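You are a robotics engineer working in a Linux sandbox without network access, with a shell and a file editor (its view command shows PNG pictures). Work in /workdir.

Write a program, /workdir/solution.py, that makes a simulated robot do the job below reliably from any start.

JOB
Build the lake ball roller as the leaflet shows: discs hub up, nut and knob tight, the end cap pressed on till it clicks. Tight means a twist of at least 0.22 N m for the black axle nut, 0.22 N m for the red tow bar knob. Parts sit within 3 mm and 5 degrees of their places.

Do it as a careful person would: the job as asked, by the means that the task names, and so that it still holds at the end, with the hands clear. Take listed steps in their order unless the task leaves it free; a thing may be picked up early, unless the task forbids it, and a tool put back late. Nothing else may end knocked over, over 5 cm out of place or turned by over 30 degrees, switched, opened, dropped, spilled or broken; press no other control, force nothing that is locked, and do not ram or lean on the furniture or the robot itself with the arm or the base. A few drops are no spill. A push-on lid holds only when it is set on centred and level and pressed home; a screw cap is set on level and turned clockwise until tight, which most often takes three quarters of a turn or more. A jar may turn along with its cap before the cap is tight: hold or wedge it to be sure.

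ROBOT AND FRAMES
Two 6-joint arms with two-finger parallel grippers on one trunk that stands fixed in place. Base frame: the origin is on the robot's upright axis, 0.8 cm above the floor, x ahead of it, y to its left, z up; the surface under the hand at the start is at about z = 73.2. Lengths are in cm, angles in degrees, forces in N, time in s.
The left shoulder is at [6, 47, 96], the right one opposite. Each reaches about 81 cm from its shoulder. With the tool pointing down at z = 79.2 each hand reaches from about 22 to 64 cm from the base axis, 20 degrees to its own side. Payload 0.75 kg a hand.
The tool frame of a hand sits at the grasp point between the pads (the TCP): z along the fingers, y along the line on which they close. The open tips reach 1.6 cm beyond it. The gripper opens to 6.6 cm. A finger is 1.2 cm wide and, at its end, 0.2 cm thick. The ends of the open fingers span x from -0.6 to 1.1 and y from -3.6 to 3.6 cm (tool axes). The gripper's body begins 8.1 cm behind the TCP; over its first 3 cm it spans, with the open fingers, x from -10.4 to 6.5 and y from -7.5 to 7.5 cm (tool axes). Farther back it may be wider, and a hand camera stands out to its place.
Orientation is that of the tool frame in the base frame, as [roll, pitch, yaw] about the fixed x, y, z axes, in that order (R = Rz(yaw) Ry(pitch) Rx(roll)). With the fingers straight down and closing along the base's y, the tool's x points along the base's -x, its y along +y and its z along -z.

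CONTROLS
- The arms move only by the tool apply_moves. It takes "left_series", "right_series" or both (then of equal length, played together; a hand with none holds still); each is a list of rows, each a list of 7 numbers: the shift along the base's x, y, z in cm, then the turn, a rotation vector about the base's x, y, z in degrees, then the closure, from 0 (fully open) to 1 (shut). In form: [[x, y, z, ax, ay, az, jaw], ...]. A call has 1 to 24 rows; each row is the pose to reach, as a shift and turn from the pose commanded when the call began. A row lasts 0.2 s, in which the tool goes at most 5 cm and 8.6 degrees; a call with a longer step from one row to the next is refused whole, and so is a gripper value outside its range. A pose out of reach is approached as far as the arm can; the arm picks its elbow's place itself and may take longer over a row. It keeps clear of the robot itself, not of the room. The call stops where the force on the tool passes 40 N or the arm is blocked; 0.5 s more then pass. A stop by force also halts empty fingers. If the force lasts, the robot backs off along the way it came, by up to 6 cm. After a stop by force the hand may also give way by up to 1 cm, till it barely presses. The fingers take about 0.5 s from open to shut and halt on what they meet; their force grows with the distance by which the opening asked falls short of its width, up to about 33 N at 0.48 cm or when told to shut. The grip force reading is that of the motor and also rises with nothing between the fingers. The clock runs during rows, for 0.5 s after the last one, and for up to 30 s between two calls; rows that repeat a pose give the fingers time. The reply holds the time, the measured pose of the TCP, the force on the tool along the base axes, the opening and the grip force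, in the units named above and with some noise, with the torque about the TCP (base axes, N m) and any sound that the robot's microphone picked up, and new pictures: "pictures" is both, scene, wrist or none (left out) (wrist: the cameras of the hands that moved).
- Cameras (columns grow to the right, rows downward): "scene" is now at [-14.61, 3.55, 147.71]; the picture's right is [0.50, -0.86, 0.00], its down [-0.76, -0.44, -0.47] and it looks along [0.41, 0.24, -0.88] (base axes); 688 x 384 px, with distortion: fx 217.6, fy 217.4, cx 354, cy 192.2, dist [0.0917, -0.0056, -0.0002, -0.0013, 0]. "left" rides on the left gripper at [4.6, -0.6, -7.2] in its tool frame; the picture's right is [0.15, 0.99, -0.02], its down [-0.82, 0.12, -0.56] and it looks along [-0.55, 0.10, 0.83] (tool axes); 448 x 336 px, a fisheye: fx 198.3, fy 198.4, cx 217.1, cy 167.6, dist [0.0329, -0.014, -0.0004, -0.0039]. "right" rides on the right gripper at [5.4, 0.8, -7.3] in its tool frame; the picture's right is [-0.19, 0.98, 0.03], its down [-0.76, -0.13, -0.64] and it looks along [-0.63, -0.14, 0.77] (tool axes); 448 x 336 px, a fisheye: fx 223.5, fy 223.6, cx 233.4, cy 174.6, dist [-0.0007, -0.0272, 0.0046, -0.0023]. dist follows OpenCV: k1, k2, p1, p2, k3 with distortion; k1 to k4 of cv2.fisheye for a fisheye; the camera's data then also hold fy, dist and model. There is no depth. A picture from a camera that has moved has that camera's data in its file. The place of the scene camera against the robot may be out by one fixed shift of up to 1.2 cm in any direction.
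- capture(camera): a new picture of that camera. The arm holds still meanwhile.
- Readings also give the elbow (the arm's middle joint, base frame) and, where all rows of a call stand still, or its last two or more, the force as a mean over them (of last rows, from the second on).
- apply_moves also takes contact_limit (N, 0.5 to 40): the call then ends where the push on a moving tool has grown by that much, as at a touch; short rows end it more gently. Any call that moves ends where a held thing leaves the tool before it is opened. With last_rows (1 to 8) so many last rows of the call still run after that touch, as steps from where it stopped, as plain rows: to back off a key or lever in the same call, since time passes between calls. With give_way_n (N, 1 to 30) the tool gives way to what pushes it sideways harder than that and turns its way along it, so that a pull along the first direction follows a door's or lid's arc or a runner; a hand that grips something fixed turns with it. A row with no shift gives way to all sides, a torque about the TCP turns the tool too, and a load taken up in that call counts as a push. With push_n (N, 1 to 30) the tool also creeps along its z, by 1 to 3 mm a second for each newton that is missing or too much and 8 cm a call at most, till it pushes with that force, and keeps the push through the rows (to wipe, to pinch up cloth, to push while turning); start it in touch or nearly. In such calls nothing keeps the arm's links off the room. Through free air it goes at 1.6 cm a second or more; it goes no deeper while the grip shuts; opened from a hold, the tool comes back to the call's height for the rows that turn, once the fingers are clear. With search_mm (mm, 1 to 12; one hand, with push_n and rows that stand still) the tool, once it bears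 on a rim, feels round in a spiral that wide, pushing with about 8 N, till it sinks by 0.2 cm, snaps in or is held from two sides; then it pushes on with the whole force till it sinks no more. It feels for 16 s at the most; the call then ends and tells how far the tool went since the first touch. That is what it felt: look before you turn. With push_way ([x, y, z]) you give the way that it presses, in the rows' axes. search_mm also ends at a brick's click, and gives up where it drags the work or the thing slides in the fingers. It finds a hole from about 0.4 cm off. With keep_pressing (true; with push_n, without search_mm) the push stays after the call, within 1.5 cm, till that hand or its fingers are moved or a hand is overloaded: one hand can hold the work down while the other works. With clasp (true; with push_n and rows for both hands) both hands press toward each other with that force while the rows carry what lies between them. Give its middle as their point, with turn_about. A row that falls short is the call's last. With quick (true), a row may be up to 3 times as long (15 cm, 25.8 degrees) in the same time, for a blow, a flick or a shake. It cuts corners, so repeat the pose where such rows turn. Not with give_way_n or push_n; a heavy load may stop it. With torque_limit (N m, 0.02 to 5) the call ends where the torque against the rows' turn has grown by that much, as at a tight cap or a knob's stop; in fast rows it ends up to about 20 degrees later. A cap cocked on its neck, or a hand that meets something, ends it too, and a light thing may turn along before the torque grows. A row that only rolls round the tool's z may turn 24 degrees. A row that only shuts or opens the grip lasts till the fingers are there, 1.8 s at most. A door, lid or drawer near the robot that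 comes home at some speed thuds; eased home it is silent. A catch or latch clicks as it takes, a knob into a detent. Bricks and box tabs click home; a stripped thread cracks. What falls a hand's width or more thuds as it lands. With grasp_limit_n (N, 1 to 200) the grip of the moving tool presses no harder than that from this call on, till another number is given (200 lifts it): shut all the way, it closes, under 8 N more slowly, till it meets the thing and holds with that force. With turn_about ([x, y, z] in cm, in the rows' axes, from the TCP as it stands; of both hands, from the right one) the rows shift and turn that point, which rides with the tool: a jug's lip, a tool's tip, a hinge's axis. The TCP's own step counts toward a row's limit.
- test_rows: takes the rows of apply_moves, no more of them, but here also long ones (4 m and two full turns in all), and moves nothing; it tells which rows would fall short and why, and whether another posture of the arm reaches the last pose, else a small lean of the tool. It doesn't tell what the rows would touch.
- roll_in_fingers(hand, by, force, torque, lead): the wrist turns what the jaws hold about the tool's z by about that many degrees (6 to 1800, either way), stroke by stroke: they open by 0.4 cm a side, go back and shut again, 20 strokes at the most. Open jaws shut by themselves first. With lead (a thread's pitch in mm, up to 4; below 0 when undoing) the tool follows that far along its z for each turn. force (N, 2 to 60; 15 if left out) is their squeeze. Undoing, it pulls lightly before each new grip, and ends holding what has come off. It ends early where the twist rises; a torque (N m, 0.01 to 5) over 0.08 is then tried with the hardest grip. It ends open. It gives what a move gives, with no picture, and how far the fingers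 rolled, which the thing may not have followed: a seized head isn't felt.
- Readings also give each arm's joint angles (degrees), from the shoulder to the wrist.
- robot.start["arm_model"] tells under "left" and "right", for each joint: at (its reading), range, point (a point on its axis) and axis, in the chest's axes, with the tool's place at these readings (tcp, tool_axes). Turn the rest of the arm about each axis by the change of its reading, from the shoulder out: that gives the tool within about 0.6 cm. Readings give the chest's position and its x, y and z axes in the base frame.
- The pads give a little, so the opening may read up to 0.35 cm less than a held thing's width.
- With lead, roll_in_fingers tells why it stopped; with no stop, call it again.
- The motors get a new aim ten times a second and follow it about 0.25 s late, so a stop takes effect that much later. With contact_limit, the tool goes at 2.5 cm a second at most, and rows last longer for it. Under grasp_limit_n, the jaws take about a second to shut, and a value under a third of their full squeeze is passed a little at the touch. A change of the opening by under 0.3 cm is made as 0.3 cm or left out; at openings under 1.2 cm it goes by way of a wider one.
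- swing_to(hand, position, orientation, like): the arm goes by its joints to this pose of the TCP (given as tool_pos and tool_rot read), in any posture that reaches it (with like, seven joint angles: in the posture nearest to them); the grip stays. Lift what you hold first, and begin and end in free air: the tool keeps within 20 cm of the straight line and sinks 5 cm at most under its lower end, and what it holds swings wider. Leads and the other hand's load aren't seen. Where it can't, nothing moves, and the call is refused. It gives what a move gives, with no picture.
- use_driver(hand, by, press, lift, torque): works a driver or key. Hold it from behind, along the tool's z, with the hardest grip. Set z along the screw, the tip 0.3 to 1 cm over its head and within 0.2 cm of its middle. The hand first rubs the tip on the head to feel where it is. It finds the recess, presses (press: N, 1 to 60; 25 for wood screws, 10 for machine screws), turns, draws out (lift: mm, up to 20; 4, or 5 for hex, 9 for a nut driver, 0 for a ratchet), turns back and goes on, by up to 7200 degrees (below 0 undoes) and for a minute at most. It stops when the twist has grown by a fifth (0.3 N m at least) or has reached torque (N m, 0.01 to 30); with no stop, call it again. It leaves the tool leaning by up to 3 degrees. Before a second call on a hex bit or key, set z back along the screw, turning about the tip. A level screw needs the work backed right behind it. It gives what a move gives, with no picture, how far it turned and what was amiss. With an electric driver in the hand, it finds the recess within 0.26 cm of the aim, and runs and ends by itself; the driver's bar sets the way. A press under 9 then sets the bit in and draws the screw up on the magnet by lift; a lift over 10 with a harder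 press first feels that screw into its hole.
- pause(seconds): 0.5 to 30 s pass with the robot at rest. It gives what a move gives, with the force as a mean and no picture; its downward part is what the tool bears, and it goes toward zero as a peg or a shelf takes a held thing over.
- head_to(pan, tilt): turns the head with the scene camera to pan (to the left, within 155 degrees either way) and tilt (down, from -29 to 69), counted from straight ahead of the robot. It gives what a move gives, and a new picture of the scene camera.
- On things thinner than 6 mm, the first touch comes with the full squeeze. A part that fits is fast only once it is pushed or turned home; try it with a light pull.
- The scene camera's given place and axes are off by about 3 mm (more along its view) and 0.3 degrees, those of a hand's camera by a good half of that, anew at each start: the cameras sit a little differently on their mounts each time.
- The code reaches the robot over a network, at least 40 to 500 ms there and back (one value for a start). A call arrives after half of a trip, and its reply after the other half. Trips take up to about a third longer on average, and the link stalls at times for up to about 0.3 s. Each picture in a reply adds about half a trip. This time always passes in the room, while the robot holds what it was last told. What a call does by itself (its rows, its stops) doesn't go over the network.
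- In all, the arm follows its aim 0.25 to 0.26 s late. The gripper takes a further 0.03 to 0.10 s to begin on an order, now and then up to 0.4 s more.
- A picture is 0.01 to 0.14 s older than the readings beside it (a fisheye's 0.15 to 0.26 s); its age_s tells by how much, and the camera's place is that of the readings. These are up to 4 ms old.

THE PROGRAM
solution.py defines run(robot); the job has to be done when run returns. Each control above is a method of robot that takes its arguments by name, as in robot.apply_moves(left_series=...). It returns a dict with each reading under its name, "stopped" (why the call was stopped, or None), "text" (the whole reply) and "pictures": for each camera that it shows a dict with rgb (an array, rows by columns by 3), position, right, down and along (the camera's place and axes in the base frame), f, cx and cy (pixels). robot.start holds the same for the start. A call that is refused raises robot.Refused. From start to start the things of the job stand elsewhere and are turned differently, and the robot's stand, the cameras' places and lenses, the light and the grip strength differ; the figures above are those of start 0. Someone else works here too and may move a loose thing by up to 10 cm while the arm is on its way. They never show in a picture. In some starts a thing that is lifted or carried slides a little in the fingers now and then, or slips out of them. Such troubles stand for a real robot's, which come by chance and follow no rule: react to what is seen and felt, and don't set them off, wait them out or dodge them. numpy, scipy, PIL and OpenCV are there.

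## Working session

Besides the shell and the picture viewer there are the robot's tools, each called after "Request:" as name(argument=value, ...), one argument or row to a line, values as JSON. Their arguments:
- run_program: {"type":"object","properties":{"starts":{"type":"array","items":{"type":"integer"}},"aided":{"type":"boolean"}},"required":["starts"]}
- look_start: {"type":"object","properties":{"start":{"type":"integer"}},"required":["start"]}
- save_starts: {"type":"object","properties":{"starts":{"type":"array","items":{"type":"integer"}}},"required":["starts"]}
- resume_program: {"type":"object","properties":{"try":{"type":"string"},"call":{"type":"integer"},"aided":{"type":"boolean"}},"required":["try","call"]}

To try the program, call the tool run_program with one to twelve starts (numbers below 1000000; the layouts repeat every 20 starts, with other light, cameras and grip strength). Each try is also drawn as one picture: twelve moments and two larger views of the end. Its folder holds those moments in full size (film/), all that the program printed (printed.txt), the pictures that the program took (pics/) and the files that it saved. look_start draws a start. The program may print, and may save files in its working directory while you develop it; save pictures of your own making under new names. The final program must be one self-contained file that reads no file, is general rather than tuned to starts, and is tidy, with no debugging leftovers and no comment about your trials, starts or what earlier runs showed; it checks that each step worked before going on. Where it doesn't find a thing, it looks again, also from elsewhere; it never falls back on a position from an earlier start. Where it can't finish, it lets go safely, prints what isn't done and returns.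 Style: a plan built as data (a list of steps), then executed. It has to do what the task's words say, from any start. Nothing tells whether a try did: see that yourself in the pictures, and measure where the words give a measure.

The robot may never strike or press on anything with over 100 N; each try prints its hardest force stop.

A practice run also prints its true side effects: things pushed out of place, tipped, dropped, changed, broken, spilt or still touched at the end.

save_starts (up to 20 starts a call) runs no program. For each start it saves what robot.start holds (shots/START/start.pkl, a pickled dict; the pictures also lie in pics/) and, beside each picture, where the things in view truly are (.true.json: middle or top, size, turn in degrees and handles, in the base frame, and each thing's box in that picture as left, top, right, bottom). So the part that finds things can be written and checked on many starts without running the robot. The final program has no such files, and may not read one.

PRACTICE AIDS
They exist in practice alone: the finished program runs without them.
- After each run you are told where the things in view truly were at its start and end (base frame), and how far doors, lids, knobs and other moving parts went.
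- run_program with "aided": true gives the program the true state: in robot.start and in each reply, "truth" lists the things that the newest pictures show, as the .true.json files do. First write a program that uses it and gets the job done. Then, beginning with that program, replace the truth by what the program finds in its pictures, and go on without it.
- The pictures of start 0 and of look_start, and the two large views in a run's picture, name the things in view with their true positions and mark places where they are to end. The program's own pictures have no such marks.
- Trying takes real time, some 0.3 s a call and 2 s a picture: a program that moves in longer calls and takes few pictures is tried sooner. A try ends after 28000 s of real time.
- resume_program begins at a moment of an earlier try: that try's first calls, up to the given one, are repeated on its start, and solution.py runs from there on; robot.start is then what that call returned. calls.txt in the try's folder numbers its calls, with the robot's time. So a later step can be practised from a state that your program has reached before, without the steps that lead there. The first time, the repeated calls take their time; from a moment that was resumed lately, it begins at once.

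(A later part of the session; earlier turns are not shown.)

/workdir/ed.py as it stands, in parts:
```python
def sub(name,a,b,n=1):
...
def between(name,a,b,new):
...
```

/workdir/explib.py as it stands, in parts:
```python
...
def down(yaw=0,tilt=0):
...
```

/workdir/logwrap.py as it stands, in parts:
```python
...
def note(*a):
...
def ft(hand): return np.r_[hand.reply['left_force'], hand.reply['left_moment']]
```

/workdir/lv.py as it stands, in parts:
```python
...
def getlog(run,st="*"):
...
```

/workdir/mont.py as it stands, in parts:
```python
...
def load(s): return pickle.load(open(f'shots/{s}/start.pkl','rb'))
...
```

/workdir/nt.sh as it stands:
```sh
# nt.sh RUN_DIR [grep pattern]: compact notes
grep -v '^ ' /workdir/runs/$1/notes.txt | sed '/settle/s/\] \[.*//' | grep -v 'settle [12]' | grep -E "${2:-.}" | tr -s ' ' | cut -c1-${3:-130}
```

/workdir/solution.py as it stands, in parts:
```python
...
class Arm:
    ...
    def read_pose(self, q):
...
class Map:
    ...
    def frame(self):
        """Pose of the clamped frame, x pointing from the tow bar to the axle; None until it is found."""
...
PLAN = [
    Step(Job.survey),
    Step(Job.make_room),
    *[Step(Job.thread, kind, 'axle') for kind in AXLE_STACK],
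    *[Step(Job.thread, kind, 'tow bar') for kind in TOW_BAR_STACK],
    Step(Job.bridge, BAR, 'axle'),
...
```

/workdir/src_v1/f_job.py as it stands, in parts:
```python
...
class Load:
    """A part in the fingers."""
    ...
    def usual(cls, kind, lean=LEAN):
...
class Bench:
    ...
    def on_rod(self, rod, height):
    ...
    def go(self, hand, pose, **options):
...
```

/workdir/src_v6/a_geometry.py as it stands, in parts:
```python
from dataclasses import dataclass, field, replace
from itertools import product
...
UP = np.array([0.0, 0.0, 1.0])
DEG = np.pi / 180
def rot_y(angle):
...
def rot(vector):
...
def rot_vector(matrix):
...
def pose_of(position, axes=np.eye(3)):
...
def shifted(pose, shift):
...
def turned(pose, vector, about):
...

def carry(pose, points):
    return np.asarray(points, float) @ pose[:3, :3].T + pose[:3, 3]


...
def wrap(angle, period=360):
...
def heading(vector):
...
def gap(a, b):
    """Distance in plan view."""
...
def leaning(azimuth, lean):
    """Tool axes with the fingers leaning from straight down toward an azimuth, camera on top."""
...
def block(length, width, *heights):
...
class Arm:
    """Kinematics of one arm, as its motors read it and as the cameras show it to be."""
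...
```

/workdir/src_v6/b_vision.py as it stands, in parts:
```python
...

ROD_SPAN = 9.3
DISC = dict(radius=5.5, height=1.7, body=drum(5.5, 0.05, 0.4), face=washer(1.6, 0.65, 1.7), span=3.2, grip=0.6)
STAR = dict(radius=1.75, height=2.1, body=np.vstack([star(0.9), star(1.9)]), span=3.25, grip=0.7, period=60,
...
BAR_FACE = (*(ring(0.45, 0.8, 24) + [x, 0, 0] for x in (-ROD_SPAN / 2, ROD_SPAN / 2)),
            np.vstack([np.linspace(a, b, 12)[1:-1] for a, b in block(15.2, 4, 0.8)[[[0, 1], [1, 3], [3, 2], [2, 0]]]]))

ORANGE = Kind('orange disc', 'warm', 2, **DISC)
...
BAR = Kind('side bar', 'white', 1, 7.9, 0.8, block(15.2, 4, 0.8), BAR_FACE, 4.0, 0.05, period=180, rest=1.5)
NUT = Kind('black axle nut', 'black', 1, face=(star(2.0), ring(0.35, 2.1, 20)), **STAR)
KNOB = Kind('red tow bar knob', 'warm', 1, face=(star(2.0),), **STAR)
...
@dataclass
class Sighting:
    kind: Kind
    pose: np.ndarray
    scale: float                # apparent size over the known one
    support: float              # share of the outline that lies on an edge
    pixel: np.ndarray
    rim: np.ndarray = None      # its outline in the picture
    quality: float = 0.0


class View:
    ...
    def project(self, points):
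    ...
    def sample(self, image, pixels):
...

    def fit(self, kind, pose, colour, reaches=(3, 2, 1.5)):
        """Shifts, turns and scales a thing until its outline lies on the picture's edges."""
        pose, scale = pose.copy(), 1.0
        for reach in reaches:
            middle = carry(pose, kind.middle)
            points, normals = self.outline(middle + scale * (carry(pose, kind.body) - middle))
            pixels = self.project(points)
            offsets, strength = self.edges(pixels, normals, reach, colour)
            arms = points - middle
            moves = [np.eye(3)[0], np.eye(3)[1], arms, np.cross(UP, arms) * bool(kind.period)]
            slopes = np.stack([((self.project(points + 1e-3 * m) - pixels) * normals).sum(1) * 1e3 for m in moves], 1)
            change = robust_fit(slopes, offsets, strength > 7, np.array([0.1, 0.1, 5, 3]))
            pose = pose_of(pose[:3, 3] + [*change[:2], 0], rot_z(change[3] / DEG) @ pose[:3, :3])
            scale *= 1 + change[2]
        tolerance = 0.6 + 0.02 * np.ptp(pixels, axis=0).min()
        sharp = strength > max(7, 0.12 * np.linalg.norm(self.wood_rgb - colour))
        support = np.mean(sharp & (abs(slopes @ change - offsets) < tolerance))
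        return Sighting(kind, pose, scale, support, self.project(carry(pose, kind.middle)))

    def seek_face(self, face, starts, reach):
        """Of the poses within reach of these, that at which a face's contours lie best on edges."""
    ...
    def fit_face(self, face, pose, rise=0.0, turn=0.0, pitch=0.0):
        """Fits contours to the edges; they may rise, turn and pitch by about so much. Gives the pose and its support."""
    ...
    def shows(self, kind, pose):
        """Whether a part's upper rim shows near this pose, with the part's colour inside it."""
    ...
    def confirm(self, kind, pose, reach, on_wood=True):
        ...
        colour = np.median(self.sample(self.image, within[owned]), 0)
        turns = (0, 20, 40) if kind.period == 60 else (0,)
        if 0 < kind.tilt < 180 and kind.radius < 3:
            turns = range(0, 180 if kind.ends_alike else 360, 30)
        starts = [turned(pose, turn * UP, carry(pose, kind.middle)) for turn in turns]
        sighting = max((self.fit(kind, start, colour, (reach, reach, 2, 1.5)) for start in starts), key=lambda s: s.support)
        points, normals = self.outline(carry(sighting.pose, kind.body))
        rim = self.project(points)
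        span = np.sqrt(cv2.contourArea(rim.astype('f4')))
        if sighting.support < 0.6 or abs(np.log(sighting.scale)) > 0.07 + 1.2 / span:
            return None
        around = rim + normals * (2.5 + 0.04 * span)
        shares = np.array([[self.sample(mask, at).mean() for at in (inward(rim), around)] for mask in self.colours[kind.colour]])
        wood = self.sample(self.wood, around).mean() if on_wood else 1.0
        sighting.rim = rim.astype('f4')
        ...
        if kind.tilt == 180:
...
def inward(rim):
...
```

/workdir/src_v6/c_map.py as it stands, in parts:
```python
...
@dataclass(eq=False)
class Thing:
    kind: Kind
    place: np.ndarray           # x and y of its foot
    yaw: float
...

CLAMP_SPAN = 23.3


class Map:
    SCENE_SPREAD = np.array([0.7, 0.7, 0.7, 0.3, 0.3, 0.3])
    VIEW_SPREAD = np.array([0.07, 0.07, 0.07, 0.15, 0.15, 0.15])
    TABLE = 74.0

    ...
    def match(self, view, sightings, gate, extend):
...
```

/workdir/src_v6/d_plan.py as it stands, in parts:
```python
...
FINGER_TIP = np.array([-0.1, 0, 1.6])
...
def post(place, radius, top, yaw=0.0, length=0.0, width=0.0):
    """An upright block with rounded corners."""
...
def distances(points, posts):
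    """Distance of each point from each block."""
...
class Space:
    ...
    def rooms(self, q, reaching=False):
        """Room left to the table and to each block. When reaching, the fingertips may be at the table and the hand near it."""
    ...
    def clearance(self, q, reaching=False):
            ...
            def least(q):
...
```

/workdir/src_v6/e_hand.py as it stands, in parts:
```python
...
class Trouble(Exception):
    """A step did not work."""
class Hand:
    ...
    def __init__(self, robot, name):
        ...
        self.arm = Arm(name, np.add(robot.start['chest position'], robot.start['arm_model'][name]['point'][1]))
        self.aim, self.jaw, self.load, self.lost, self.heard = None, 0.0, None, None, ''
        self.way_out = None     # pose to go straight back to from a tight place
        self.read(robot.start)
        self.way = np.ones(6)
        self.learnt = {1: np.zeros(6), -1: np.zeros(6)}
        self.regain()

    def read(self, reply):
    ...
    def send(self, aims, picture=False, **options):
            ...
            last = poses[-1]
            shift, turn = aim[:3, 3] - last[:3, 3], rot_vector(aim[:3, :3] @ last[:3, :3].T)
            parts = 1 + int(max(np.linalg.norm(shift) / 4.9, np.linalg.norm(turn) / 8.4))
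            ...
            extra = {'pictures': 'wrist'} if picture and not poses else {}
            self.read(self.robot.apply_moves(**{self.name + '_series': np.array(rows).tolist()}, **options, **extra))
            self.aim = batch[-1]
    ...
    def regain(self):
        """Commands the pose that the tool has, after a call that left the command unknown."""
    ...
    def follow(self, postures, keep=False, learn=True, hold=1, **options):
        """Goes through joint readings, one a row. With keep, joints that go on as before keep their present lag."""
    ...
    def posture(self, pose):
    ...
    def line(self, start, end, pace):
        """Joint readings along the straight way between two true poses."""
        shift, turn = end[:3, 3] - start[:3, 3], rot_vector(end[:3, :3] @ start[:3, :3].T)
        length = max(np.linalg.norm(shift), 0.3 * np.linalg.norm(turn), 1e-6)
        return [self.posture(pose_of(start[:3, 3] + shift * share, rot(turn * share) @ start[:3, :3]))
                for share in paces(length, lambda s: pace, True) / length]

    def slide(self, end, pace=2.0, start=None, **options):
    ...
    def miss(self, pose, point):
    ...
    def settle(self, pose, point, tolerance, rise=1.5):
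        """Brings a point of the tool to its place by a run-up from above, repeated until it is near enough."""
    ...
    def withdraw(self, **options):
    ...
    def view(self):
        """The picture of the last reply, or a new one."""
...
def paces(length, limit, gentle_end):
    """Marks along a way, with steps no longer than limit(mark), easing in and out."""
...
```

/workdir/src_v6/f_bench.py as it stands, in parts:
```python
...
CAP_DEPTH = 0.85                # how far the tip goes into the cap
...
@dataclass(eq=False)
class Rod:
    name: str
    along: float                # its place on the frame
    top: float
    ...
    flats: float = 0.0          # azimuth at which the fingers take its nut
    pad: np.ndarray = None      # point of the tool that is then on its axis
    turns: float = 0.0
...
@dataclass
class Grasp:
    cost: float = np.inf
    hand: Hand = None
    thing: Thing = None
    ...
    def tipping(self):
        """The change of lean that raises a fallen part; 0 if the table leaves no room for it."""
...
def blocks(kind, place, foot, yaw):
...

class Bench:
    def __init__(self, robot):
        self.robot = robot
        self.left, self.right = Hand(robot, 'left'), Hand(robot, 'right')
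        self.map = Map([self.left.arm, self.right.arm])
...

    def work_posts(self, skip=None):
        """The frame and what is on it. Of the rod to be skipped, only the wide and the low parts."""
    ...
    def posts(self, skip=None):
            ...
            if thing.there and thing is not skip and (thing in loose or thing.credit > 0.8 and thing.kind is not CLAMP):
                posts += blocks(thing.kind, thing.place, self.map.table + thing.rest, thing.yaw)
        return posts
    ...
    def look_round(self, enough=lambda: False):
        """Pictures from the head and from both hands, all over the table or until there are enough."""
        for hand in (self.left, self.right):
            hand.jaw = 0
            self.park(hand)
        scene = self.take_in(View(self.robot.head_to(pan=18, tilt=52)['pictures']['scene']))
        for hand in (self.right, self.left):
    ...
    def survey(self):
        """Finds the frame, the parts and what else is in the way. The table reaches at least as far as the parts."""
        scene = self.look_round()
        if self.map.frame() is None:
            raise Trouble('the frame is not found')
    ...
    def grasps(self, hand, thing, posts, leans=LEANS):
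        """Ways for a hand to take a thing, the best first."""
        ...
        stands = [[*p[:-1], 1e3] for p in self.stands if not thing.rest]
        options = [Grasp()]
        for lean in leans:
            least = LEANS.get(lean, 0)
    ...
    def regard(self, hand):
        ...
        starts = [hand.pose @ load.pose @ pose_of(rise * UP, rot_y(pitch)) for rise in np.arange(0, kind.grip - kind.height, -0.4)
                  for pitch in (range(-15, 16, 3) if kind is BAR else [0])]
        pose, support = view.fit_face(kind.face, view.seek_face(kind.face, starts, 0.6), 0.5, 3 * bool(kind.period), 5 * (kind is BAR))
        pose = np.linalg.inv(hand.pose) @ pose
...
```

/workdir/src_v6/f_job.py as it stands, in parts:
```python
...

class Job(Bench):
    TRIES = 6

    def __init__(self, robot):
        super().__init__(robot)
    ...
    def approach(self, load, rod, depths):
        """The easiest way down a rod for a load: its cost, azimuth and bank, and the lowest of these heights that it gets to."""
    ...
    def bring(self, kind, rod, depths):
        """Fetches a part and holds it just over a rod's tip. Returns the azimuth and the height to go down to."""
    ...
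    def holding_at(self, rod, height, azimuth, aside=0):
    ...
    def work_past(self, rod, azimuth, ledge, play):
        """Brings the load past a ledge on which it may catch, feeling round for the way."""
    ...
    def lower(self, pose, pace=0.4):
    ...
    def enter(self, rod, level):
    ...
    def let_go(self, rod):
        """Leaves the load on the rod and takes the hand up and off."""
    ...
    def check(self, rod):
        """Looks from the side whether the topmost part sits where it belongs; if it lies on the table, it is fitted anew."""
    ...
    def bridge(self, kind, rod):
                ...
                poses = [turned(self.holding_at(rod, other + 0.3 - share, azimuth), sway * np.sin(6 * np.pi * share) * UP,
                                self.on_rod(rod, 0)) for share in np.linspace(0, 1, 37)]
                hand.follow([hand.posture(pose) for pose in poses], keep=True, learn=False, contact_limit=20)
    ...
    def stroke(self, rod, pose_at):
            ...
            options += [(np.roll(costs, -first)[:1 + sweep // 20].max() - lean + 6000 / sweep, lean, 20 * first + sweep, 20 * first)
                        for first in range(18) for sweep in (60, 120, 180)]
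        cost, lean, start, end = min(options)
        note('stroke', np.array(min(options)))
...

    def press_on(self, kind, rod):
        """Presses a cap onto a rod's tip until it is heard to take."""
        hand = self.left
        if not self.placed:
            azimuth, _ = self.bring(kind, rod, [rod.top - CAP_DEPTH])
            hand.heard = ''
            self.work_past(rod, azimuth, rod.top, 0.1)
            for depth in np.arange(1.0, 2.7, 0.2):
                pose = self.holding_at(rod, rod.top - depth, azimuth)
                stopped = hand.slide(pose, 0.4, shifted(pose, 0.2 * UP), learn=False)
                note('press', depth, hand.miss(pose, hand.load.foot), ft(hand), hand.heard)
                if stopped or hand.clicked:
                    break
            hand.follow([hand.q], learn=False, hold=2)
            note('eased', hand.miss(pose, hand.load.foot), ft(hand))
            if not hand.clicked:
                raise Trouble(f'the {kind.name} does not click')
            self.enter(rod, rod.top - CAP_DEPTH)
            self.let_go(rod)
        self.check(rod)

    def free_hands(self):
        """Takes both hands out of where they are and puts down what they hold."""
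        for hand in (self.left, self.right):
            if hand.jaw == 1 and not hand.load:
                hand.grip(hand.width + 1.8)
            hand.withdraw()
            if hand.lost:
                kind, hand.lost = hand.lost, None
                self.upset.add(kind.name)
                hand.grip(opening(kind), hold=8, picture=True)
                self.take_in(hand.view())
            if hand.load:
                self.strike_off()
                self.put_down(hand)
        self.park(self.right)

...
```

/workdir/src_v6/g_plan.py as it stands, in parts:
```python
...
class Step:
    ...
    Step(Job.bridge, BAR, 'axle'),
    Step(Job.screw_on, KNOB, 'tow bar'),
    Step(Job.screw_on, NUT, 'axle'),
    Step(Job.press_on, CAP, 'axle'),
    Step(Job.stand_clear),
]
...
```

View /workdir/view/b.png

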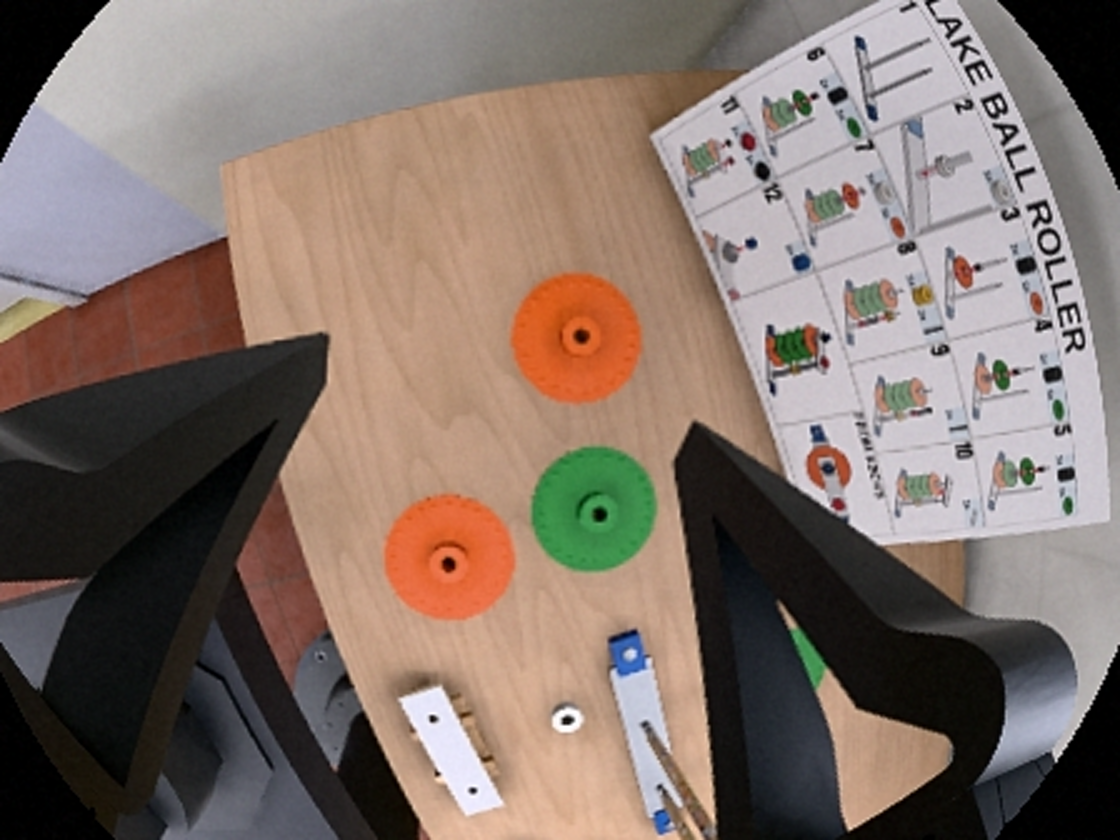

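```bash
cd /workdir && cat > t_cap.py <<'EOF'
from dev import *
import sys
for d in sorted(sum((glob.glob(f'runs/{int(r):03d}_start*') for r in sys.argv[1:]),[])):
    run,s=int(d[5:8]),int(d.split('start')[1]); N=open(d+'/notes.txt').read().split('\n')
    idx=[int(l.split()[0]) for l in N if re.match(r'\d+ press ',l)]
    if not idx: continue
    L=getlog(run,s); out=[]
    z0=None
    for i in [idx[0]-1]+idx:
        r=L[i]['r']; t=[t for t in r.get('truth',[]) if 'cap' in t['name']]
        z0=z0 or r['left_tool_pos'][2]
        out.append('%.2f/%d/%.2f'%(z0-r['left_tool_pos'][2],r['left_force'][2],r['left_width'])+('/%.1f'%t[0]['centre'][2] if t and 0 else '')+('*' if r.get('heard') else ''))
    print(s,'grip',L[idx[0]]['r']['left_grip_force'],' '.join(out[-7:]))
EOF
python3 t_cap.py 27 30
```

```text
45 grip 33.1 0.00/3/1.46 0.37/4/1.46 0.39/10/1.49 0.40/14/1.49 0.40/18/1.49 0.54/20/1.49*
72 grip 33.3 0.00/4/1.50 0.29/9/1.50 0.29/8/1.50 0.41/15/1.50*
90 grip 33.1 0.00/5/1.47 0.28/6/1.47 0.30/6/1.47 0.32/12/1.47 0.34/19/1.47 0.63/19/1.47*
100 grip 33.6 0.00/4/1.51 0.36/6/1.51 0.43/10/1.51 0.44/15/1.51 0.51/17/1.51*
101 grip 25.2 1.12/7/1.40 0.29/7/1.46 0.33/15/1.46 0.33/16/1.48 0.47/18/1.48 0.68/20/1.48 1.13/24/1.46*
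102 grip 33.1 0.00/14/1.50 0.00/10/1.50 0.01/13/1.50 0.03/18/1.50 0.12/19/1.50*
103 grip 32.6 0.00/4/1.49 0.14/14/1.49 0.16/16/1.49 0.24/17/1.49*
104 grip 33.0 0.00/4/1.45 0.06/3/1.45 0.13/3/1.45 0.14/9/1.45 0.17/15/1.45 0.33/24/1.45*
105 grip 33.1 0.00/3/1.48 0.25/11/1.48 0.27/13/1.48 0.27/13/1.48 0.26/17/1.48 0.31/22/1.48 0.65/23/1.48*
106 grip 33.7 0.00/5/1.48 0.15/5/1.48 0.16/12/1.48 0.32/19/1.48*
107 grip 32.5 0.00/4/1.45 0.12/7/1.45 0.16/16/1.45 0.14/21/1.45 0.27/26/1.45*
108 grip 33.0 0.00/3/1.47 0.30/6/1.47 0.32/8/1.47 0.34/11/1.47 0.44/18/1.47*
109 grip 32.4 0.00/3/1.46 0.12/8/1.46 0.14/12/1.46 0.15/18/1.46 0.17/20/1.46 0.27/21/1.46*
110 grip 32.9 0.00/4/1.47 0.22/10/1.47 0.23/11/1.47 0.25/16/1.47 0.40/20/1.47*
111 grip 22.1 0.00/4/1.52 0.34/4/1.52 0.37/8/1.52 0.39/10/1.52 0.53/14/1.52*
```

```bash
cd /workdir && cat > tmp_b.py <<'EOF'
from ed import *
j='f_job.py'
between(j,"    def press_on(self, kind, rod):","    def free_hands(self):",'''    def press_on(self, kind, rod):
        """Sets a cap on a rod's tip and presses it home."""
        hand, level = self.left, rod.top - CAP_DEPTH
        if not self.placed:
            azimuth, _ = self.bring(kind, rod, [level])
            hand.heard = ''
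            self.work_past(rod, azimuth, rod.top, 0.1)
            self.lower(self.holding_at(rod, level, azimuth))
            rod.pad = FINGER_TIP + hand.load.foot * [0, 1, 0]
            self.enter(rod, level)
            self.let_go(rod)
        self.check(rod)
        if not hand.clicked:
            self.press(rod)
            self.check(rod)

    def press(self, rod):
        """Presses on a cap with the shut fingers, harder step by step, until it is heard to take."""
        hand, (kind, level) = self.left, rod.stack[-1]
        azimuth = self.approach(Load.usual(kind, 30), rod, [level])[1]
        touch = pose_of(self.on_rod(rod, level + kind.height), leaning(azimuth, 30)) @ pose_of(-rod.pad)
        hand.jaw = 1
        self.go(hand, shifted(touch, 3 * UP))
        hand.way_out = hand.pose
        hand.settle(shifted(touch, UP), rod.pad, 0.1)
        for rise in np.arange(0.8, -2.2, -0.2):
            stopped = hand.slide(shifted(touch, rise * UP), 0.4, shifted(touch, (rise + 0.2) * UP), learn=False)
            note('press', rise, hand.miss(touch, rod.pad), ft(hand), hand.heard)
            if stopped or hand.clicked:
                break
        hand.follow([hand.q], learn=False)
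        hand.withdraw()
        if not hand.clicked:
            raise Trouble(f'the {kind.name} does not click')

''')
sub('g_plan.py',"""    Step(Job.screw_on, KNOB, 'tow bar'),
    Step(Job.screw_on, NUT, 'axle'),
""","""    Step(Job.screw_on, NUT, 'axle'),
    Step(Job.screw_on, KNOB, 'tow bar'),
""")
EOF
cat ed.py | tail -4; python3 tmp_b.py; grep -n "def free_hands" src/f_job.py; grep -h "press on" runs/030_start{101,104,107,111}/notes.txt; python3 mkres.py 30 101 603
```

```text
    open(p,'w').write(s.replace(a,b))
def between(name,a,b,new):
    p='/workdir/src/'+name; s=open(p).read(); i=s.index(a); j=s.index(b,i+1)
    open(p,'w').write(s[:i]+new+s[j:])
305:    def free_hands(self):
603 ===== press on blue end cap (axle)
697 ===== press on blue end cap (axle)
538 ===== press on blue end cap (axle)
552 ===== press on blue end cap (axle)
```

Request:
resume_program(
  try="030_start101",
  call=603,
  aided=true,
)

```text
start 101: the program ran to its end; ended at 1949 s after 36 calls; force stops 0; side effects: none; picture: runs/031_start101/film.png
truly, at the start (base frame, cm): white bush middle [38.5, 7.5, 74.2], turned 26.0 degrees; orange disc middle [40.6, 56.4, 74.4], turned -177.0 degrees; black spacer middle [34.7, -7.2, 74.9], turned 73.0 degrees; green disc middle [29.9, 35.2, 74.4], turned 31.0 degrees; black spacer middle [27.3, -4.9, 74.9], turned 151.0 degrees; green disc middle [51.1, 33.1, 74.4], turned -165.0 degrees; black spacer middle [61.3, -19.7, 74.9], turned 171.0 degrees; green disc middle [54.9, 8.2, 74.4], turned 21.0 degrees; black spacer middle [29.5, 22.2, 74.9], turned 93.0 degrees; orange disc middle [22.7, 54.8, 74.4], turned 177.0 degrees; white bush middle [36.5, 16.4, 74.2], turned -54.0 degrees; grey sleeve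 middle [42.3, -15.5, 79.4], turned 58.0 degrees; yellow rope bobbin middle [53.8, -4.4, 74.8], turned 149.0 degrees; grey sleeve middle [43.2, -19.0, 79.4], turned -13.0 degrees; side bar middle [25.8, 11.2, 75.6], turned 101.0 degrees; black axle nut middle [33.1, -14.6, 74.6], turned -156.0 degrees
truly, at the end (base frame, cm): orange disc middle [42.0, 20.7, 76.4], turned 64.0 degrees; green disc middle [42.0, 20.8, 85.1], turned -167.0 degrees; green disc middle [42.0, 20.8, 89.4], turned -108.0 degrees; green disc middle [42.0, 20.8, 80.8], turned -111.0 degrees; orange disc middle [42.0, 20.8, 93.8], turned 3.0 degrees; grey sleeve middle [43.0, 11.5, 79.2], turned 108.0 degrees; yellow rope bobbin middle [43.0, 11.6, 85.2], turned -157.0 degrees; grey sleeve middle [43.1, 11.6, 91.2], turned 102.0 degrees; side bar middle [42.6, 16.1, 96.5], turned -83.0 degrees; black axle nut middle [42.1, 20.8, 97.9], turned -86.0 degrees; red tow bar knob middle [43.0, 11.6, 97.9], turned -80.0 degrees; blue end cap middle [42.1, 20.8, 100.0], turned 0.0 degrees
The roller is built.
```

```bash
cd /workdir && sh nt.sh 031_start101 'press|held|shows|settle' 100;  python3 mkres.py 30 104 697
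```

```text
0 ===== press on blue end cap (axle)
12 settle 0 [ 0.01 -0.02 -0. 
13 held [-0.02 -0.03 0.06] 0.00 [ 1. -0.7 3.6]
14 held [ 0.02 0.03 -0. ] 0.00 [ 1. -2. 4.6]
17 shows blue end cap 0.78 1.00
19 settle 0 [ 0.02 -0.11 0.09
21 press 0.80 [0.03 0.13 0.72] [ 0.6 -0.1 3.5 0.09 0.12 0.01] 
22 press 0.60 [ 0.1 -0.03 0.66] [0.9 0. 3.7 0.11 0.18 0.1 ] 
23 press 0.40 [ 0. -0.05 0.39] [ 1.4 -0.6 4.8 0.15 0.18 0.1 ] 
24 press 0.20 [-0. -0.09 0.28] [ 0.7 -1. 3.4 0.2 0.08 0.04] 
25 press 0.00 [-0.01 -0.07 0.05] [ 0.8 -1. 4.4 0.08 0.06 0.04] 
26 press -0.20 [ 0.09 -0.11 -0.01] [ 2.7 -4.2 11.7 0.13 0.14 0.11] 
27 press -0.40 [ 0.12 -0.09 -0.03] [ 1.2 -4.3 14.2 0.09 0.15 0.12] 
28 press -0.60 [ 0.11 -0.06 -0.04] [-0.6 -2.6 15.3 -0.1 -0.1 -0.05] 
29 press -0.80 [ 0.09 -0.07 -0.05] [ 1.2 -3.5 19.7 -0.2 -0.06 -0.01] 
30 press -1.00 [ 0.08 -0.11 -0.16] [-1.3 -1.8 28.6 -0.18 -0.07 -0.01] snap
33 shows blue end cap 0.97 1.00
```

Request:
resume_program(
  try="030_start104",
  call=697,
  aided=true,
)

```text
start 104: the program ran to its end; ended at 2209 s after 35 calls; force stops 0; side effects: none; picture: runs/032_start104/film.png
truly, at the start (base frame, cm): white bush middle [41.8, -27.6, 74.9], turned -149.0 degrees; orange disc middle [51.3, 67.9, 75.1], turned 13.0 degrees; black spacer middle [55.0, -12.7, 75.6], turned 82.0 degrees; green disc middle [69.2, 61.6, 75.1], turned -103.0 degrees; black spacer middle [51.5, 31.5, 75.6], turned -93.0 degrees; green disc middle [54.8, 41.6, 75.1], turned 171.0 degrees; black spacer middle [57.6, 2.5, 75.6], turned -9.0 degrees; green disc middle [71.0, -17.3, 75.1], turned -55.0 degrees; black spacer middle [39.4, 9.8, 75.6], turned 118.0 degrees; orange disc middle [70.7, 37.5, 75.1], turned 159.0 degrees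; white bush middle [51.3, 14.1, 74.9], turned 14.0 degrees; grey sleeve middle [48.9, -2.7, 80.1], turned 160.0 degrees; yellow rope bobbin middle [40.3, -7.4, 75.5], turned 136.0 degrees; grey sleeve middle [46.6, -10.1, 80.1], turned -47.0 degrees; side bar middle [44.5, 26.4, 76.3], turned 82.0 degrees; black axle nut middle [51.8, -32.4, 75.3], turned -162.0 degrees
truly, at the end (base frame, cm): orange disc middle [60.6, 24.0, 77.1], turned -90.0 degrees; green disc middle [60.5, 24.0, 81.4], turned -156.0 degrees; green disc middle [60.6, 24.0, 85.8], turned -80.0 degrees; green disc middle [60.6, 24.0, 90.1], turned -84.0 degrees; orange disc middle [60.6, 24.0, 94.4], turned -159.0 degrees; grey sleeve middle [59.6, 14.9, 79.9], turned 156.0 degrees; yellow rope bobbin middle [59.6, 14.9, 85.9], turned -148.0 degrees; grey sleeve middle [59.7, 14.8, 91.9], turned -31.0 degrees; side bar middle [60.0, 19.5, 97.2], turned 84.0 degrees; black axle nut middle [60.6, 24.0, 98.6], turned 162.0 degrees; red tow bar knob middle [59.6, 14.9, 98.6], turned -29.0 degrees; blue end cap middle [60.6, 24.0, 100.7], turned 133.0 degrees
The roller is built.
```

```bash
cd /workdir && sh nt.sh 032_start104 'press|held|shows|settle' 100
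```

```text
0 ===== press on blue end cap (axle)
11 held [ 0.03 -0.01 -0.16] -0.00 [ 1.7 -0.8 4.9]
12 held [ 0.06 -0.02 0.08] -0.00 [ 2.4 -1.8 5.7]
15 shows blue end cap 0.92 1.00
17 settle 0 [-0.03 -0.08 -0.14
18 press 0.80 [-0.04 0.01 0.72] [ 9.7 -4.6 1.6 0.06 0.17 0.01] 
19 press 0.60 [0.07 0.11 0.59] [-6.5 3.3 -1.4 -0.01 -0.14 -0.03] 
20 press 0.40 [0.12 0.04 0.12] [ 1.5 -1.7 3.6 0.15 0.23 0.1 ] 
21 press 0.20 [0.11 0.04 0.12] [ 2.2 -1.3 3.1 0.09 0.09 0.06] 
22 press 0.00 [-0.01 0.02 -0.12] [-3.8 2.8 -0.3 -0.1 -0.19 -0.11] 
23 press -0.20 [ 0.03 -0.1 -0.09] [-7.8 4.8 -1.2 -0.01 0.09 0.01] 
24 press -0.40 [ 0.08 -0.17 -0.19] [ 9.6 -5.4 2.5 0.03 0.09 -0.01] 
25 press -0.60 [ 0.03 -0.11 -0.24] [ 7. -3.4 2.3 -0.09 -0.07 -0.04] 
26 press -0.80 [ 0.1 -0.1 -0.3] [ 5.4 -3.8 11.6 0.09 0.17 0.05] 
27 press -1.00 [ 0.11 -0.08 -0.33] [-0.3 -1.2 11.9 -0.16 -0.17 -0.06] 
28 press -1.20 [ 0.01 -0.06 -0.37] [-3.3 -0.7 12.1 -0.08 -0.31 -0.1 ] 
29 press -1.40 [-0.01 -0.05 -0.44] [-0.3 -1.7 16.7 0.06 0.12 0.09] 
30 press -1.60 [ 0.16 -0.13 -0.51] [-6.5 0.2 25.3 -0.16 -0.19 -0.11] snap
33 shows blue end cap 0.94 1.00
```

```bash
cd /workdir; cat > final.sh <<'EOF'
cat /workdir/src/[a-g]_*.py | grep -vE '^\s*note\(|# DEV$' | sed 's/plan\[index:-1\]\[:2\]/plan[index:-1]/' > /workdir/solution.py
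EOF
cat > tmp_b.py <<'EOF'
from ed import *
sub('f_job.py',"np.arange(0.8, -2.2, -0.2)","np.arange(0.8, -3.0, -0.2)")
sub('e_hand.py',"""        self.aim, self.jaw, self.load, self.lost, self.heard = None, 0.0, None, None, ''
        self.way_out = None     # pose to go straight back to from a tight place
        self.read(robot.start)
        self.way = np.ones(6)
        self.learnt = {1: np.zeros(6), -1: np.zeros(6)}
        self.regain()
""","""        self.jaw, self.load, self.heard = 0.0, None, ''
        self.lost = None        # kind of the part that has just slipped out
        self.way_out = None     # pose to go straight back to from a tight place
        self.way = np.ones(6)   # sense in which each joint went last
        self.learnt = {1: np.zeros(6), -1: np.zeros(6)}
        self.read(robot.start)
        self.aim = self.arm.read_pose(self.q)
""")
sub('f_bench.py',"""        scene = self.look_round()
        if self.map.frame() is None:""","""        for hand in (self.left, self.right):
            hand.regain()
        scene = self.look_round()
        if self.map.frame() is None:""")
EOF
python3 tmp_b.py; sh final.sh; python3 -c "import solution"; awk 'length>120{n++} length>125{m++} END{print n,m}' solution.py; awk 'length>120{print FILENAME":"FNR": "$0}' src/*.py | grep -v 'note(' | sed 's/^src\/\(...\)[a-z]*.py/\1/'; python3 -m pyflakes solution.py 2>&1 | head -3
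```

```text
43 24
b_v:188:             'blue': [(blue - red > level) & (blue > -0.15) & (lighter > -1.1) & (lighter < 0) for level in (0.15, 0.35)],
b_v:190:             'yellow': [(bluer < level) & (redder < 0.12) & (red > -0.2) & (lighter > -0.6) for level in (-0.12, -0.3, -0.6)],
b_v:256:             per_cm = np.stack([self.project(middle + 0.5 * way) - self.project(middle - 0.5 * way) for way in start[:3, :2].T])
b_v:263:             score = (np.tanh(np.sqrt(abs(across)) / 5) * (2 * across / (local[..., 0] + local[..., 2] + 0.3) - 1)).mean(1)
b_v:276:         """Fits contours to the edges; they may rise, turn and pitch by about so much. Gives the pose and its support."""
b_v:290:         """Middle of a rod's end near this point: an even disc that stands out from what is round it. None if there is none."""
b_v:320:         share = max(self.sample(mask, near).mean() for mask in ([dark] if kind.colour == 'black' else self.colours[kind.colour]))
b_v:338:         sighting = max((self.fit(kind, start, colour, (reach, reach, 2, 1.5)) for start in starts), key=lambda s: s.support)
b_v:345:         shares = np.array([[self.sample(mask, at).mean() for at in (inward(rim), around)] for mask in self.colours[kind.colour]])
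b_v:348:         sighting.quality = sighting.support + np.mean(shares @ [0.5, -1]) + 0.5 * wood - 2 * abs(np.log(sighting.scale)) - 1
b_v:388:                 if not any(s.kind is kind and gap(s.pose[:, 3], pose[:, 3]) < 0.5 * kind.radius and s.quality > 0.5 for s in found):
c_m:40:             view.pose = pose_of(view.given[:3, 3] + self.scene_error[:3], rot(self.scene_error[3:]) @ view.given[:3, :3])
c_m:63:             sightings = [s for s in sightings if distances(np.linspace(carry(s.pose, s.kind.middle), view.eye, 60), work).min() > 0]
c_m:96:                 thing = Thing(sighting.kind, sighting.pose[:2, 3].copy(), heading(sighting.pose[:, 0]), sighting.kind.rest)
c_m:115:         pairs = [(a, b) for a in clamps for b in clamps if a.place[1] > b.place[1] and abs(gap(a.place, b.place) - CLAMP_SPAN) < 1.2]
c_m:135:         stiffness = np.r_[np.tile(Arm.SPREAD, len(self.arms)), self.SCENE_SPREAD, 1.0, [50.0] * (2 * len(column))] ** -2.0
c_m:137:             state = np.r_[(*(arm.error for arm in self.arms), self.scene_error, self.table - self.TABLE, [0] * (2 * len(column)))]
d_p:54:         """Room left to the table and to each block. When reaching, the fingertips may be at the table and the hand near it."""
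d_p:63:         return np.r_[heights.min(), np.minimum(distances(points, self.posts).min(0), (distances(links, self.posts).T - self.LINKS).min(1))]
d_p:85:             better = min((p for p in q + steps if np.all((p > Arm.LOW - 3) & (p < Arm.HIGH + 1))), key=tightness, default=q)
d_p:111:             usable = nodes[:2] + [q for q in nodes[2:] if np.all((q > Arm.LOW) & (q < Arm.HIGH)) and np.all(self.rooms(q) >= least(q))]
e_h:69:             poses += [pose_of(last[:3, 3] + shift * t, rot(turn * t) @ last[:3, :3]) for t in np.arange(1, parts + 1) / parts]
e_h:73:             while count < min(24, len(poses)) and np.linalg.norm(rot_vector(poses[count][:3, :3] @ self.aim[:3, :3].T)) < 150:
e_h:76:             rows = [[*(p[:3, 3] - self.aim[:3, 3]), *rot_vector(p[:3, :3] @ self.aim[:3, :3].T), self.jaw] for p in batch]
e_h:128:             marks = paces(length, lambda s: np.clip(1.6 * space.clearance(a + (b - a) * s / length), 1.0, 4.5), b is corners[-1])
f_b:12: LEANS = {35: 0, 40: 25, 28: 35, 43.5: 50, 48: 60, 20: 80, 10: 140, 0: 145, -15: 155, -30: 165, -40: 175, -50: 190, -58: 240}
f_b:56:         return cls(kind, turned(pose, np.cross(pose[:3, 2], pose[:3, 2] * [1, 0, 1]) / DEG, carry(pose, kind.height * UP)), width)
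f_b:125:     return float(np.sum(np.maximum(0, [20, 12, 28, 20, 24, 15] - np.minimum(q - Arm.LOW, Arm.HIGH - q)) * [1, 1, 2, 1, 2, 1]))
f_b:187:         return [post(axle, ORANGE.radius, table + 20), post((axle + tow) / 2, 0, table + 25, heading(axle - tow), 15.2, 4)]
f_b:264:         return [post((min(band)[0] + 20, np.mean(band, 0)[1]), 1.5, self.map.table + 29, 0, 38, len(band)) for band in bands]
f_b:298:                 grasp.cost += 150 * sum(gap(foot, place) < 1.5 and abs(wrap(azimuth - tried)) < 25 for place, tried in self.missed)
f_b:318:         if thing.kind is not kind or kind.tilt and not kind.ends_alike and abs(wrap(thing.yaw - heading(planned[:, 0]))) > 90:
f_b:367:         """Measures anew how the part sits in the fingers. Returns how far it has moved; without end if it is not recognised."""
f_b:369:         starts = [hand.pose @ load.pose @ pose_of(rise * UP, rot_y(pitch)) for rise in np.arange(0, kind.grip - kind.height, -0.4)
f_b:371:         pose, support = view.fit_face(kind.face, view.seek_face(kind.face, starts, 0.6), 0.5, 3 * bool(kind.period), 5 * (kind is BAR))
f_b:383:         """How to set the load down on a clear place from which the left hand can always take it, or else where it was."""
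f_b:397:             grasp = self.grasps(hand, Thing(load.kind, spot[:2], heading(spot - self.left.arm.shoulder) + 30, 0), posts, [load.lean])[0]
f_b:432:                             key=lambda t: distances(points, blocks(t.kind, t.place, self.map.table + t.rest, t.yaw)).min())
f_j:23:         """The easiest way down a rod for a load: its cost, azimuth and bank, and the lowest of these heights that it gets to."""
f_j:95:         """Goes down to a pose. Returns by how much the load stays above it; the side bar tips in the fingers instead."""
f_j:143:         """Looks from the side whether the topmost part sits where it belongs; if it lies on the table, it is fitted anew."""
f_j:186:                 poses = [turned(self.holding_at(rod, other + 0.3 - share, azimuth), sway * np.sin(6 * np.pi * share) * UP,
f_j:222:             options += [(np.roll(costs, -first)[:1 + sweep // 20].max() - lean + 6000 / sweep, lean, 20 * first + sweep, 20 * first)
python3.13: No module named pyflakes
```

```bash
cd /workdir && cat > tmp_b.py <<'EOF'
from ed import *
def lines(name, new):
    p='/workdir/src/'+name; L=open(p).read().split('\n')
    for n,t in new.items():
        assert len(L[n-1])>120,(name,n); ind=L[n-1][:len(L[n-1])-len(L[n-1].lstrip())]
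        L[n-1]='\n'.join(ind+x for x in t.split('\n'))
    open(p,'w').write('\n'.join(L))
lines('b_vision.py',{
188:"""'blue': [(blue - red > level) & (blue > -0.15) & (lighter > -1.1) & (lighter < 0)
         for level in (0.15, 0.35)],""",
190:"""'yellow': [(bluer < level) & (redder < 0.12) & (red > -0.2) & (lighter > -0.6)
           for level in (-0.12, -0.3, -0.6)],""",
256:"""per_cm = self.project(middle + start[:3, :2].T / 2) - self.project(middle - start[:3, :2].T / 2)""",
263:"""aligned = 2 * across / (local[..., 0] + local[..., 2] + 0.3) - 1
score = (np.tanh(np.sqrt(abs(across)) / 5) * aligned).mean(1)""",
276:'''"""Pose and support of contours fitted to the edges; they may rise, turn and pitch by about so much."""''',
290:'''"""Middle of a rod's end near this point: an even disc that stands out. None if there is none."""''',
320:"""masks = [dark] if kind.colour == 'black' else self.colours[kind.colour]
share = max(self.sample(mask, near).mean() for mask in masks)""",
338:"""fits = [self.fit(kind, start, colour, (reach, reach, 2, 1.5)) for start in starts]
sighting = max(fits, key=lambda s: s.support)""",
345:"""shares = np.array([[self.sample(mask, at).mean() for at in (inward(rim), around)]
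                   for mask in self.colours[kind.colour]])""",
348:"""sighting.quality = sighting.support + np.mean(shares @ [0.5, -1]) + 0.5 * wood - 2 * missized - 1""",
388:"""sure = [s for s in found if s.kind is kind and s.quality > 0.5]
if all(gap(s.pose[:, 3], pose[:, 3]) >= 0.5 * kind.radius for s in sure):""",
})
sub('b_vision.py',"""        span = np.sqrt(cv2.contourArea(rim.astype('f4')))
        if sighting.support < 0.6 or abs(np.log(sighting.scale)) >""","""        span, missized = np.sqrt(cv2.contourArea(rim.astype('f4'))), abs(np.log(max(sighting.scale, 0.1)))
        if sighting.support < 0.6 or missized >""")
sub('b_vision.py',"def fit(self, kind, pose, colour, reaches=(3, 2, 1.5)):","def fit(self, kind, pose, colour, reaches):")
lines('c_map.py',{
40:"""shift, turn = self.scene_error[:3], rot(self.scene_error[3:])
view.pose = pose_of(view.given[:3, 3] + shift, turn @ view.given[:3, :3])""",
63:"""sightings = [s for s in sightings
             if distances(np.linspace(carry(s.pose, s.kind.middle), view.eye, 60), work).min() > 0]""",
96:"""kind, pose = sighting.kind, sighting.pose
thing = Thing(kind, pose[:2, 3].copy(), heading(pose[:, 0]), kind.rest)""",
115:"""pairs = [(a, b) for a, b in product(clamps, clamps)
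         if a.place[1] > b.place[1] and abs(gap(a.place, b.place) - CLAMP_SPAN) < 1.2]""",
135:"""places = np.zeros(2 * len(column))
stiffness = np.r_[np.tile(Arm.SPREAD, len(self.arms)), self.SCENE_SPREAD, 1.0, places + 50] ** -2.0""",
137:"""state = np.hstack([*(arm.error for arm in self.arms), self.scene_error, self.table - self.TABLE, places])""",
})
lines('d_plan.py',{
54:'''"""Room left to the table and to each block. When reaching, the fingertips may be at the table."""''',
63:"""of_hand, of_arm = distances(points, self.posts), distances(links, self.posts) - self.LINKS[:, None]
return np.r_[heights.min(), np.minimum(of_hand.min(0), of_arm.min(0))]""",
85:"""allowed = [p for p in q + steps if np.all((p > Arm.LOW - 3) & (p < Arm.HIGH + 1))]
better = min(allowed, key=tightness, default=q)""",
111:"""usable = nodes[:2] + [q for q in nodes[2:]
                      if np.all((q > Arm.LOW) & (q < Arm.HIGH)) and np.all(self.rooms(q) >= least(q))]""",
})
lines('e_hand.py',{
69:"""poses += [blend(last, aim, (part + 1) / parts) for part in range(parts)]""",
73:"""while count < min(24, len(poses)) and np.linalg.norm(change(self.aim, poses[count])[1]) < 150:""",
76:"""rows = [np.hstack([*change(self.aim, pose), self.jaw]).tolist() for pose in batch]""",
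128:"""marks = paces(length, lambda s: np.clip(1.6 * space.clearance(a + (b - a) * s / length), 1.0, 4.5),
              b is corners[-1])""",
})
h='e_hand.py'
sub(h,"shift, turn = aim[:3, 3] - last[:3, 3], rot_vector(aim[:3, :3] @ last[:3, :3].T)","shift, turn = change(last, aim)")
sub(h,"np.array(rows).tolist()","rows")
sub(h,"shift, turn = end[:3, 3] - start[:3, 3], rot_vector(end[:3, :3] @ start[:3, :3].T)","shift, turn = change(start, end)")
sub(h,"""        return [self.posture(pose_of(start[:3, 3] + shift * share, rot(turn * share) @ start[:3, :3]))
                for share in paces(length, lambda s: pace, True) / length]""","""        return [self.posture(blend(start, end, mark / length)) for mark in paces(length, lambda s: pace, True)]""")
sub(h,"change(","motion(",0)
sub('a_geometry.py',"""def carry(pose, points):""",'''def motion(start, end):
    """Shift and rotation vector from one pose to another."""
    return end[:3, 3] - start[:3, 3], rot_vector(end[:3, :3] @ start[:3, :3].T)


def blend(start, end, share):
    shift, turn = motion(start, end)
    return pose_of(start[:3, 3] + shift * share, rot(turn * share) @ start[:3, :3])


def carry(pose, points):''')
lines('f_bench.py',{
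12:"""LEANS = {35: 0, 40: 25, 28: 35, 43.5: 50, 48: 60, 20: 80,
         10: 140, 0: 145, -15: 155, -30: 165, -40: 175, -50: 190, -58: 240}""",
56:"""axis, top = pose[:3, 2], carry(pose, kind.height * UP)
return cls(kind, turned(pose, np.cross(axis, axis * [1, 0, 1]) / DEG, top), width)""",
125:"""left = np.minimum(q - Arm.LOW, Arm.HIGH - q)
return float(np.maximum(0, [20, 12, 28, 20, 24, 15] - left) @ [1, 1, 2, 1, 2, 1])""",
187:"""return [post(axle, ORANGE.radius, table + 20),
        post((axle + tow) / 2, 0, table + 25, heading(axle - tow), *BAR_SIZE)]""",
264:"""return [post((min(band)[0] + 20, np.mean(band, 0)[1]), 1.5, self.map.table + 29, 0, 38, len(band))
        for band in bands]""",
298:"""grasp.cost += 150 * sum(abs(wrap(azimuth - each)) < 25 for each in tried)""",
318:"""reversed_ends = kind.tilt and not kind.ends_alike and abs(wrap(thing.yaw - heading(planned[:, 0]))) > 90
if thing.kind is not kind or reversed_ends:""",
367:'''"""Measures anew how the part sits in the fingers. Returns how far it has moved, infinite if it is not seen."""''',
369:"""long = kind is BAR
rises, pitches = np.arange(0, kind.grip - kind.height, -0.4), range(-15, 16, 3) if long else [0]
starts = [hand.pose @ load.pose @ pose_of(rise * UP, rot_y(pitch)) for rise, pitch in product(rises, pitches)]""",
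371:"""pose = view.seek_face(kind.face, starts, 0.6)
pose, support = view.fit_face(kind.face, pose, 0.5, 3 * bool(kind.period), 5 * long)""",
383:'''"""How to set the load down where the left hand can always take it, or else where it came from."""''',
397:"""thing = Thing(load.kind, spot[:2], heading(spot - self.left.arm.shoulder) + 30, 0)
grasp = self.grasps(hand, thing, posts, [load.lean])[0]""",
432:"""key=lambda thing: distances(points, self.thing_posts(thing)).min())""",
})
b='f_bench.py'
sub(b,"""                  for pitch in (range(-15, 16, 3) if kind is BAR else [0])]
""","")
sub(b,"""        options = [Grasp()]
        for lean in leans:""","""        tried = [azimuth for place, azimuth in self.missed if gap(foot, place) < 1.5]
        options = [Grasp()]
        for lean in leans:""")
sub(b,"""    def work_posts(self, skip=None):""","""    def thing_posts(self, thing):
        return blocks(thing.kind, thing.place, self.map.table + thing.rest, thing.yaw)

    def work_posts(self, skip=None):""")
sub(b,"posts += blocks(thing.kind, thing.place, self.map.table + thing.rest, thing.yaw)","posts += self.thing_posts(thing)")
sub('b_vision.py',"ROD_SPAN = 9.3\n","ROD_SPAN, CLAMP_SPAN, BAR_SIZE = 9.3, 23.3, (15.2, 4)\n")
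sub('b_vision.py',"block(15.2, 4, 0.8)","block(*BAR_SIZE, 0.8)",2)
sub('c_map.py',"CLAMP_SPAN = 23.3\n\n\n","")
lines('f_job.py',{
23:'''"""The easiest way down a rod for a load: its cost, azimuth, bank and the lowest of these heights reached."""''',
95:'''"""Goes down to a pose. Returns by how much the load stays above it, counting the side bar's tipping."""''',
143:'''"""Looks whether the topmost part sits where it belongs; if it lies on the table, it is fitted anew."""''',
186:"""poses = [turned(self.holding_at(rod, other + 0.3 - share, azimuth),""",
222:"""for first, sweep in product(range(18), (60, 120, 180)):
    cost = np.roll(costs, -first)[:1 + sweep // 20].max() - lean + 6000 / sweep
    options.append((cost, lean, 20 * first + sweep, 20 * first))""",
})
j='f_job.py'
sub(j,"""                        for first in range(18) for sweep in (60, 120, 180)]
""","")
sub(j,"""self.on_rod(rod, 0)) for share in np.linspace(0, 1, 37)]""","""sway * np.sin(6 * np.pi * share) * UP, self.on_rod(rod, 0))
                         for share in np.linspace(0, 1, 37)]""")
sub('a_geometry.py',"from dataclasses import",'''"""Builds the lake ball roller as its leaflet shows.

The parts and the clamped frame are found by the head's and the hands' cameras, which also show how far
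the arms truly stand from their readings. The left hand fits every part; the right one passes on what
the left cannot reach. PLAN, at the end of the file, lists the steps; each is checked and, if need be,
tried again.
"""
from dataclasses import''')
sub('b_vision.py',"""class Sighting:
""",'''class Sighting:
    """A thing as one picture shows it."""
''')
sub('c_map.py',"""class Thing:
""",'''class Thing:
    """A thing on the table, as all pictures together show it."""
''')
sub('c_map.py',"""class Map:
""",'''class Map:
    """The pictures of the table and the things found in them."""

''')
sub(b,"""class Rod:
""",'''class Rod:
    """One of the frame's two upright rods."""
''')
sub(b,"""class Grasp:
""",'''class Grasp:
    """A way to take a thing from the table or to set it down."""
''')
sub(b,"""class Bench:
""",'''class Bench:
    """Both hands and all that is on the table."""

''')
sub(j,"""class Job(Bench):
""",'''class Job(Bench):
    """The actions of which the plan is made."""

''')
sub(b,"    pad: np.ndarray = None      # point of the tool that is then on its axis","    pad: np.ndarray = None      # point of the tool that is on its axis while turning or pressing")
EOF
python3 tmp_b.py; sh final.sh; python3 -c "import solution"; awk 'length>120{print FNR": "$0}' solution.py; cat > lint.py <<'EOF'
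import ast,sys,builtins
src=open('/workdir/solution.py').read(); T=ast.parse(src)
loads={n.id for n in ast.walk(T) if isinstance(n,ast.Name) and isinstance(n.ctx,ast.Load)}|{n.attr for n in ast.walk(T) if isinstance(n,ast.Attribute) and isinstance(n.ctx,ast.Load)}
stores={n.id for n in ast.walk(T) if isinstance(n,ast.Name) and isinstance(n.ctx,ast.Store)}|{n.name for n in ast.walk(T) if isinstance(n,(ast.FunctionDef,ast.ClassDef))}|{n.attr for n in ast.walk(T) if isinstance(n,ast.Attribute) and isinstance(n.ctx,ast.Store)}|{(a.asname or a.name) for n in ast.walk(T) if isinstance(n,(ast.Import,ast.ImportFrom)) for a in n.names}
print('never used',stores-loads)
args={a.arg for n in ast.walk(T) if isinstance(n,ast.arguments) for a in n.args+n.kwonlyargs+[x for x in (n.vararg,n.kwarg) if x]}
print('undefined',{n.id for n in ast.walk(T) if isinstance(n,ast.Name)}-stores-args-set(dir(builtins)))
for f in ast.walk(T):
    if isinstance(f,ast.FunctionDef):
        l={n.id for n in ast.walk(f) if isinstance(n,ast.Name) and isinstance(n.ctx,ast.Load)}
        s={n.id for n in ast.walk(f) if isinstance(n,ast.Name) and isinstance(n.ctx,ast.Store)}|{a.arg for a in f.args.args}
        if s-l-{'_','self'}: print(f.name,'unused',s-l-{'_','self'})
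        if f.end_lineno-f.lineno>38: print(f.name,'long',f.end_lineno-f.lineno)
EOF
python3 lint.py
```

```text
228:             np.vstack([np.linspace(a, b, 12)[1:-1] for a, b in block(*BAR_SIZE, 0.8)[[[0, 1], [1, 3], [3, 2], [2, 0]]]]))
never used {'light', 'done', '_', '__lt__', '__str__'}
undefined {'trouble'}
sort_colours unused {'light'}
blobs unused {'count'}
adjust long 48
follow unused {'learnt'}
pick long 53
```

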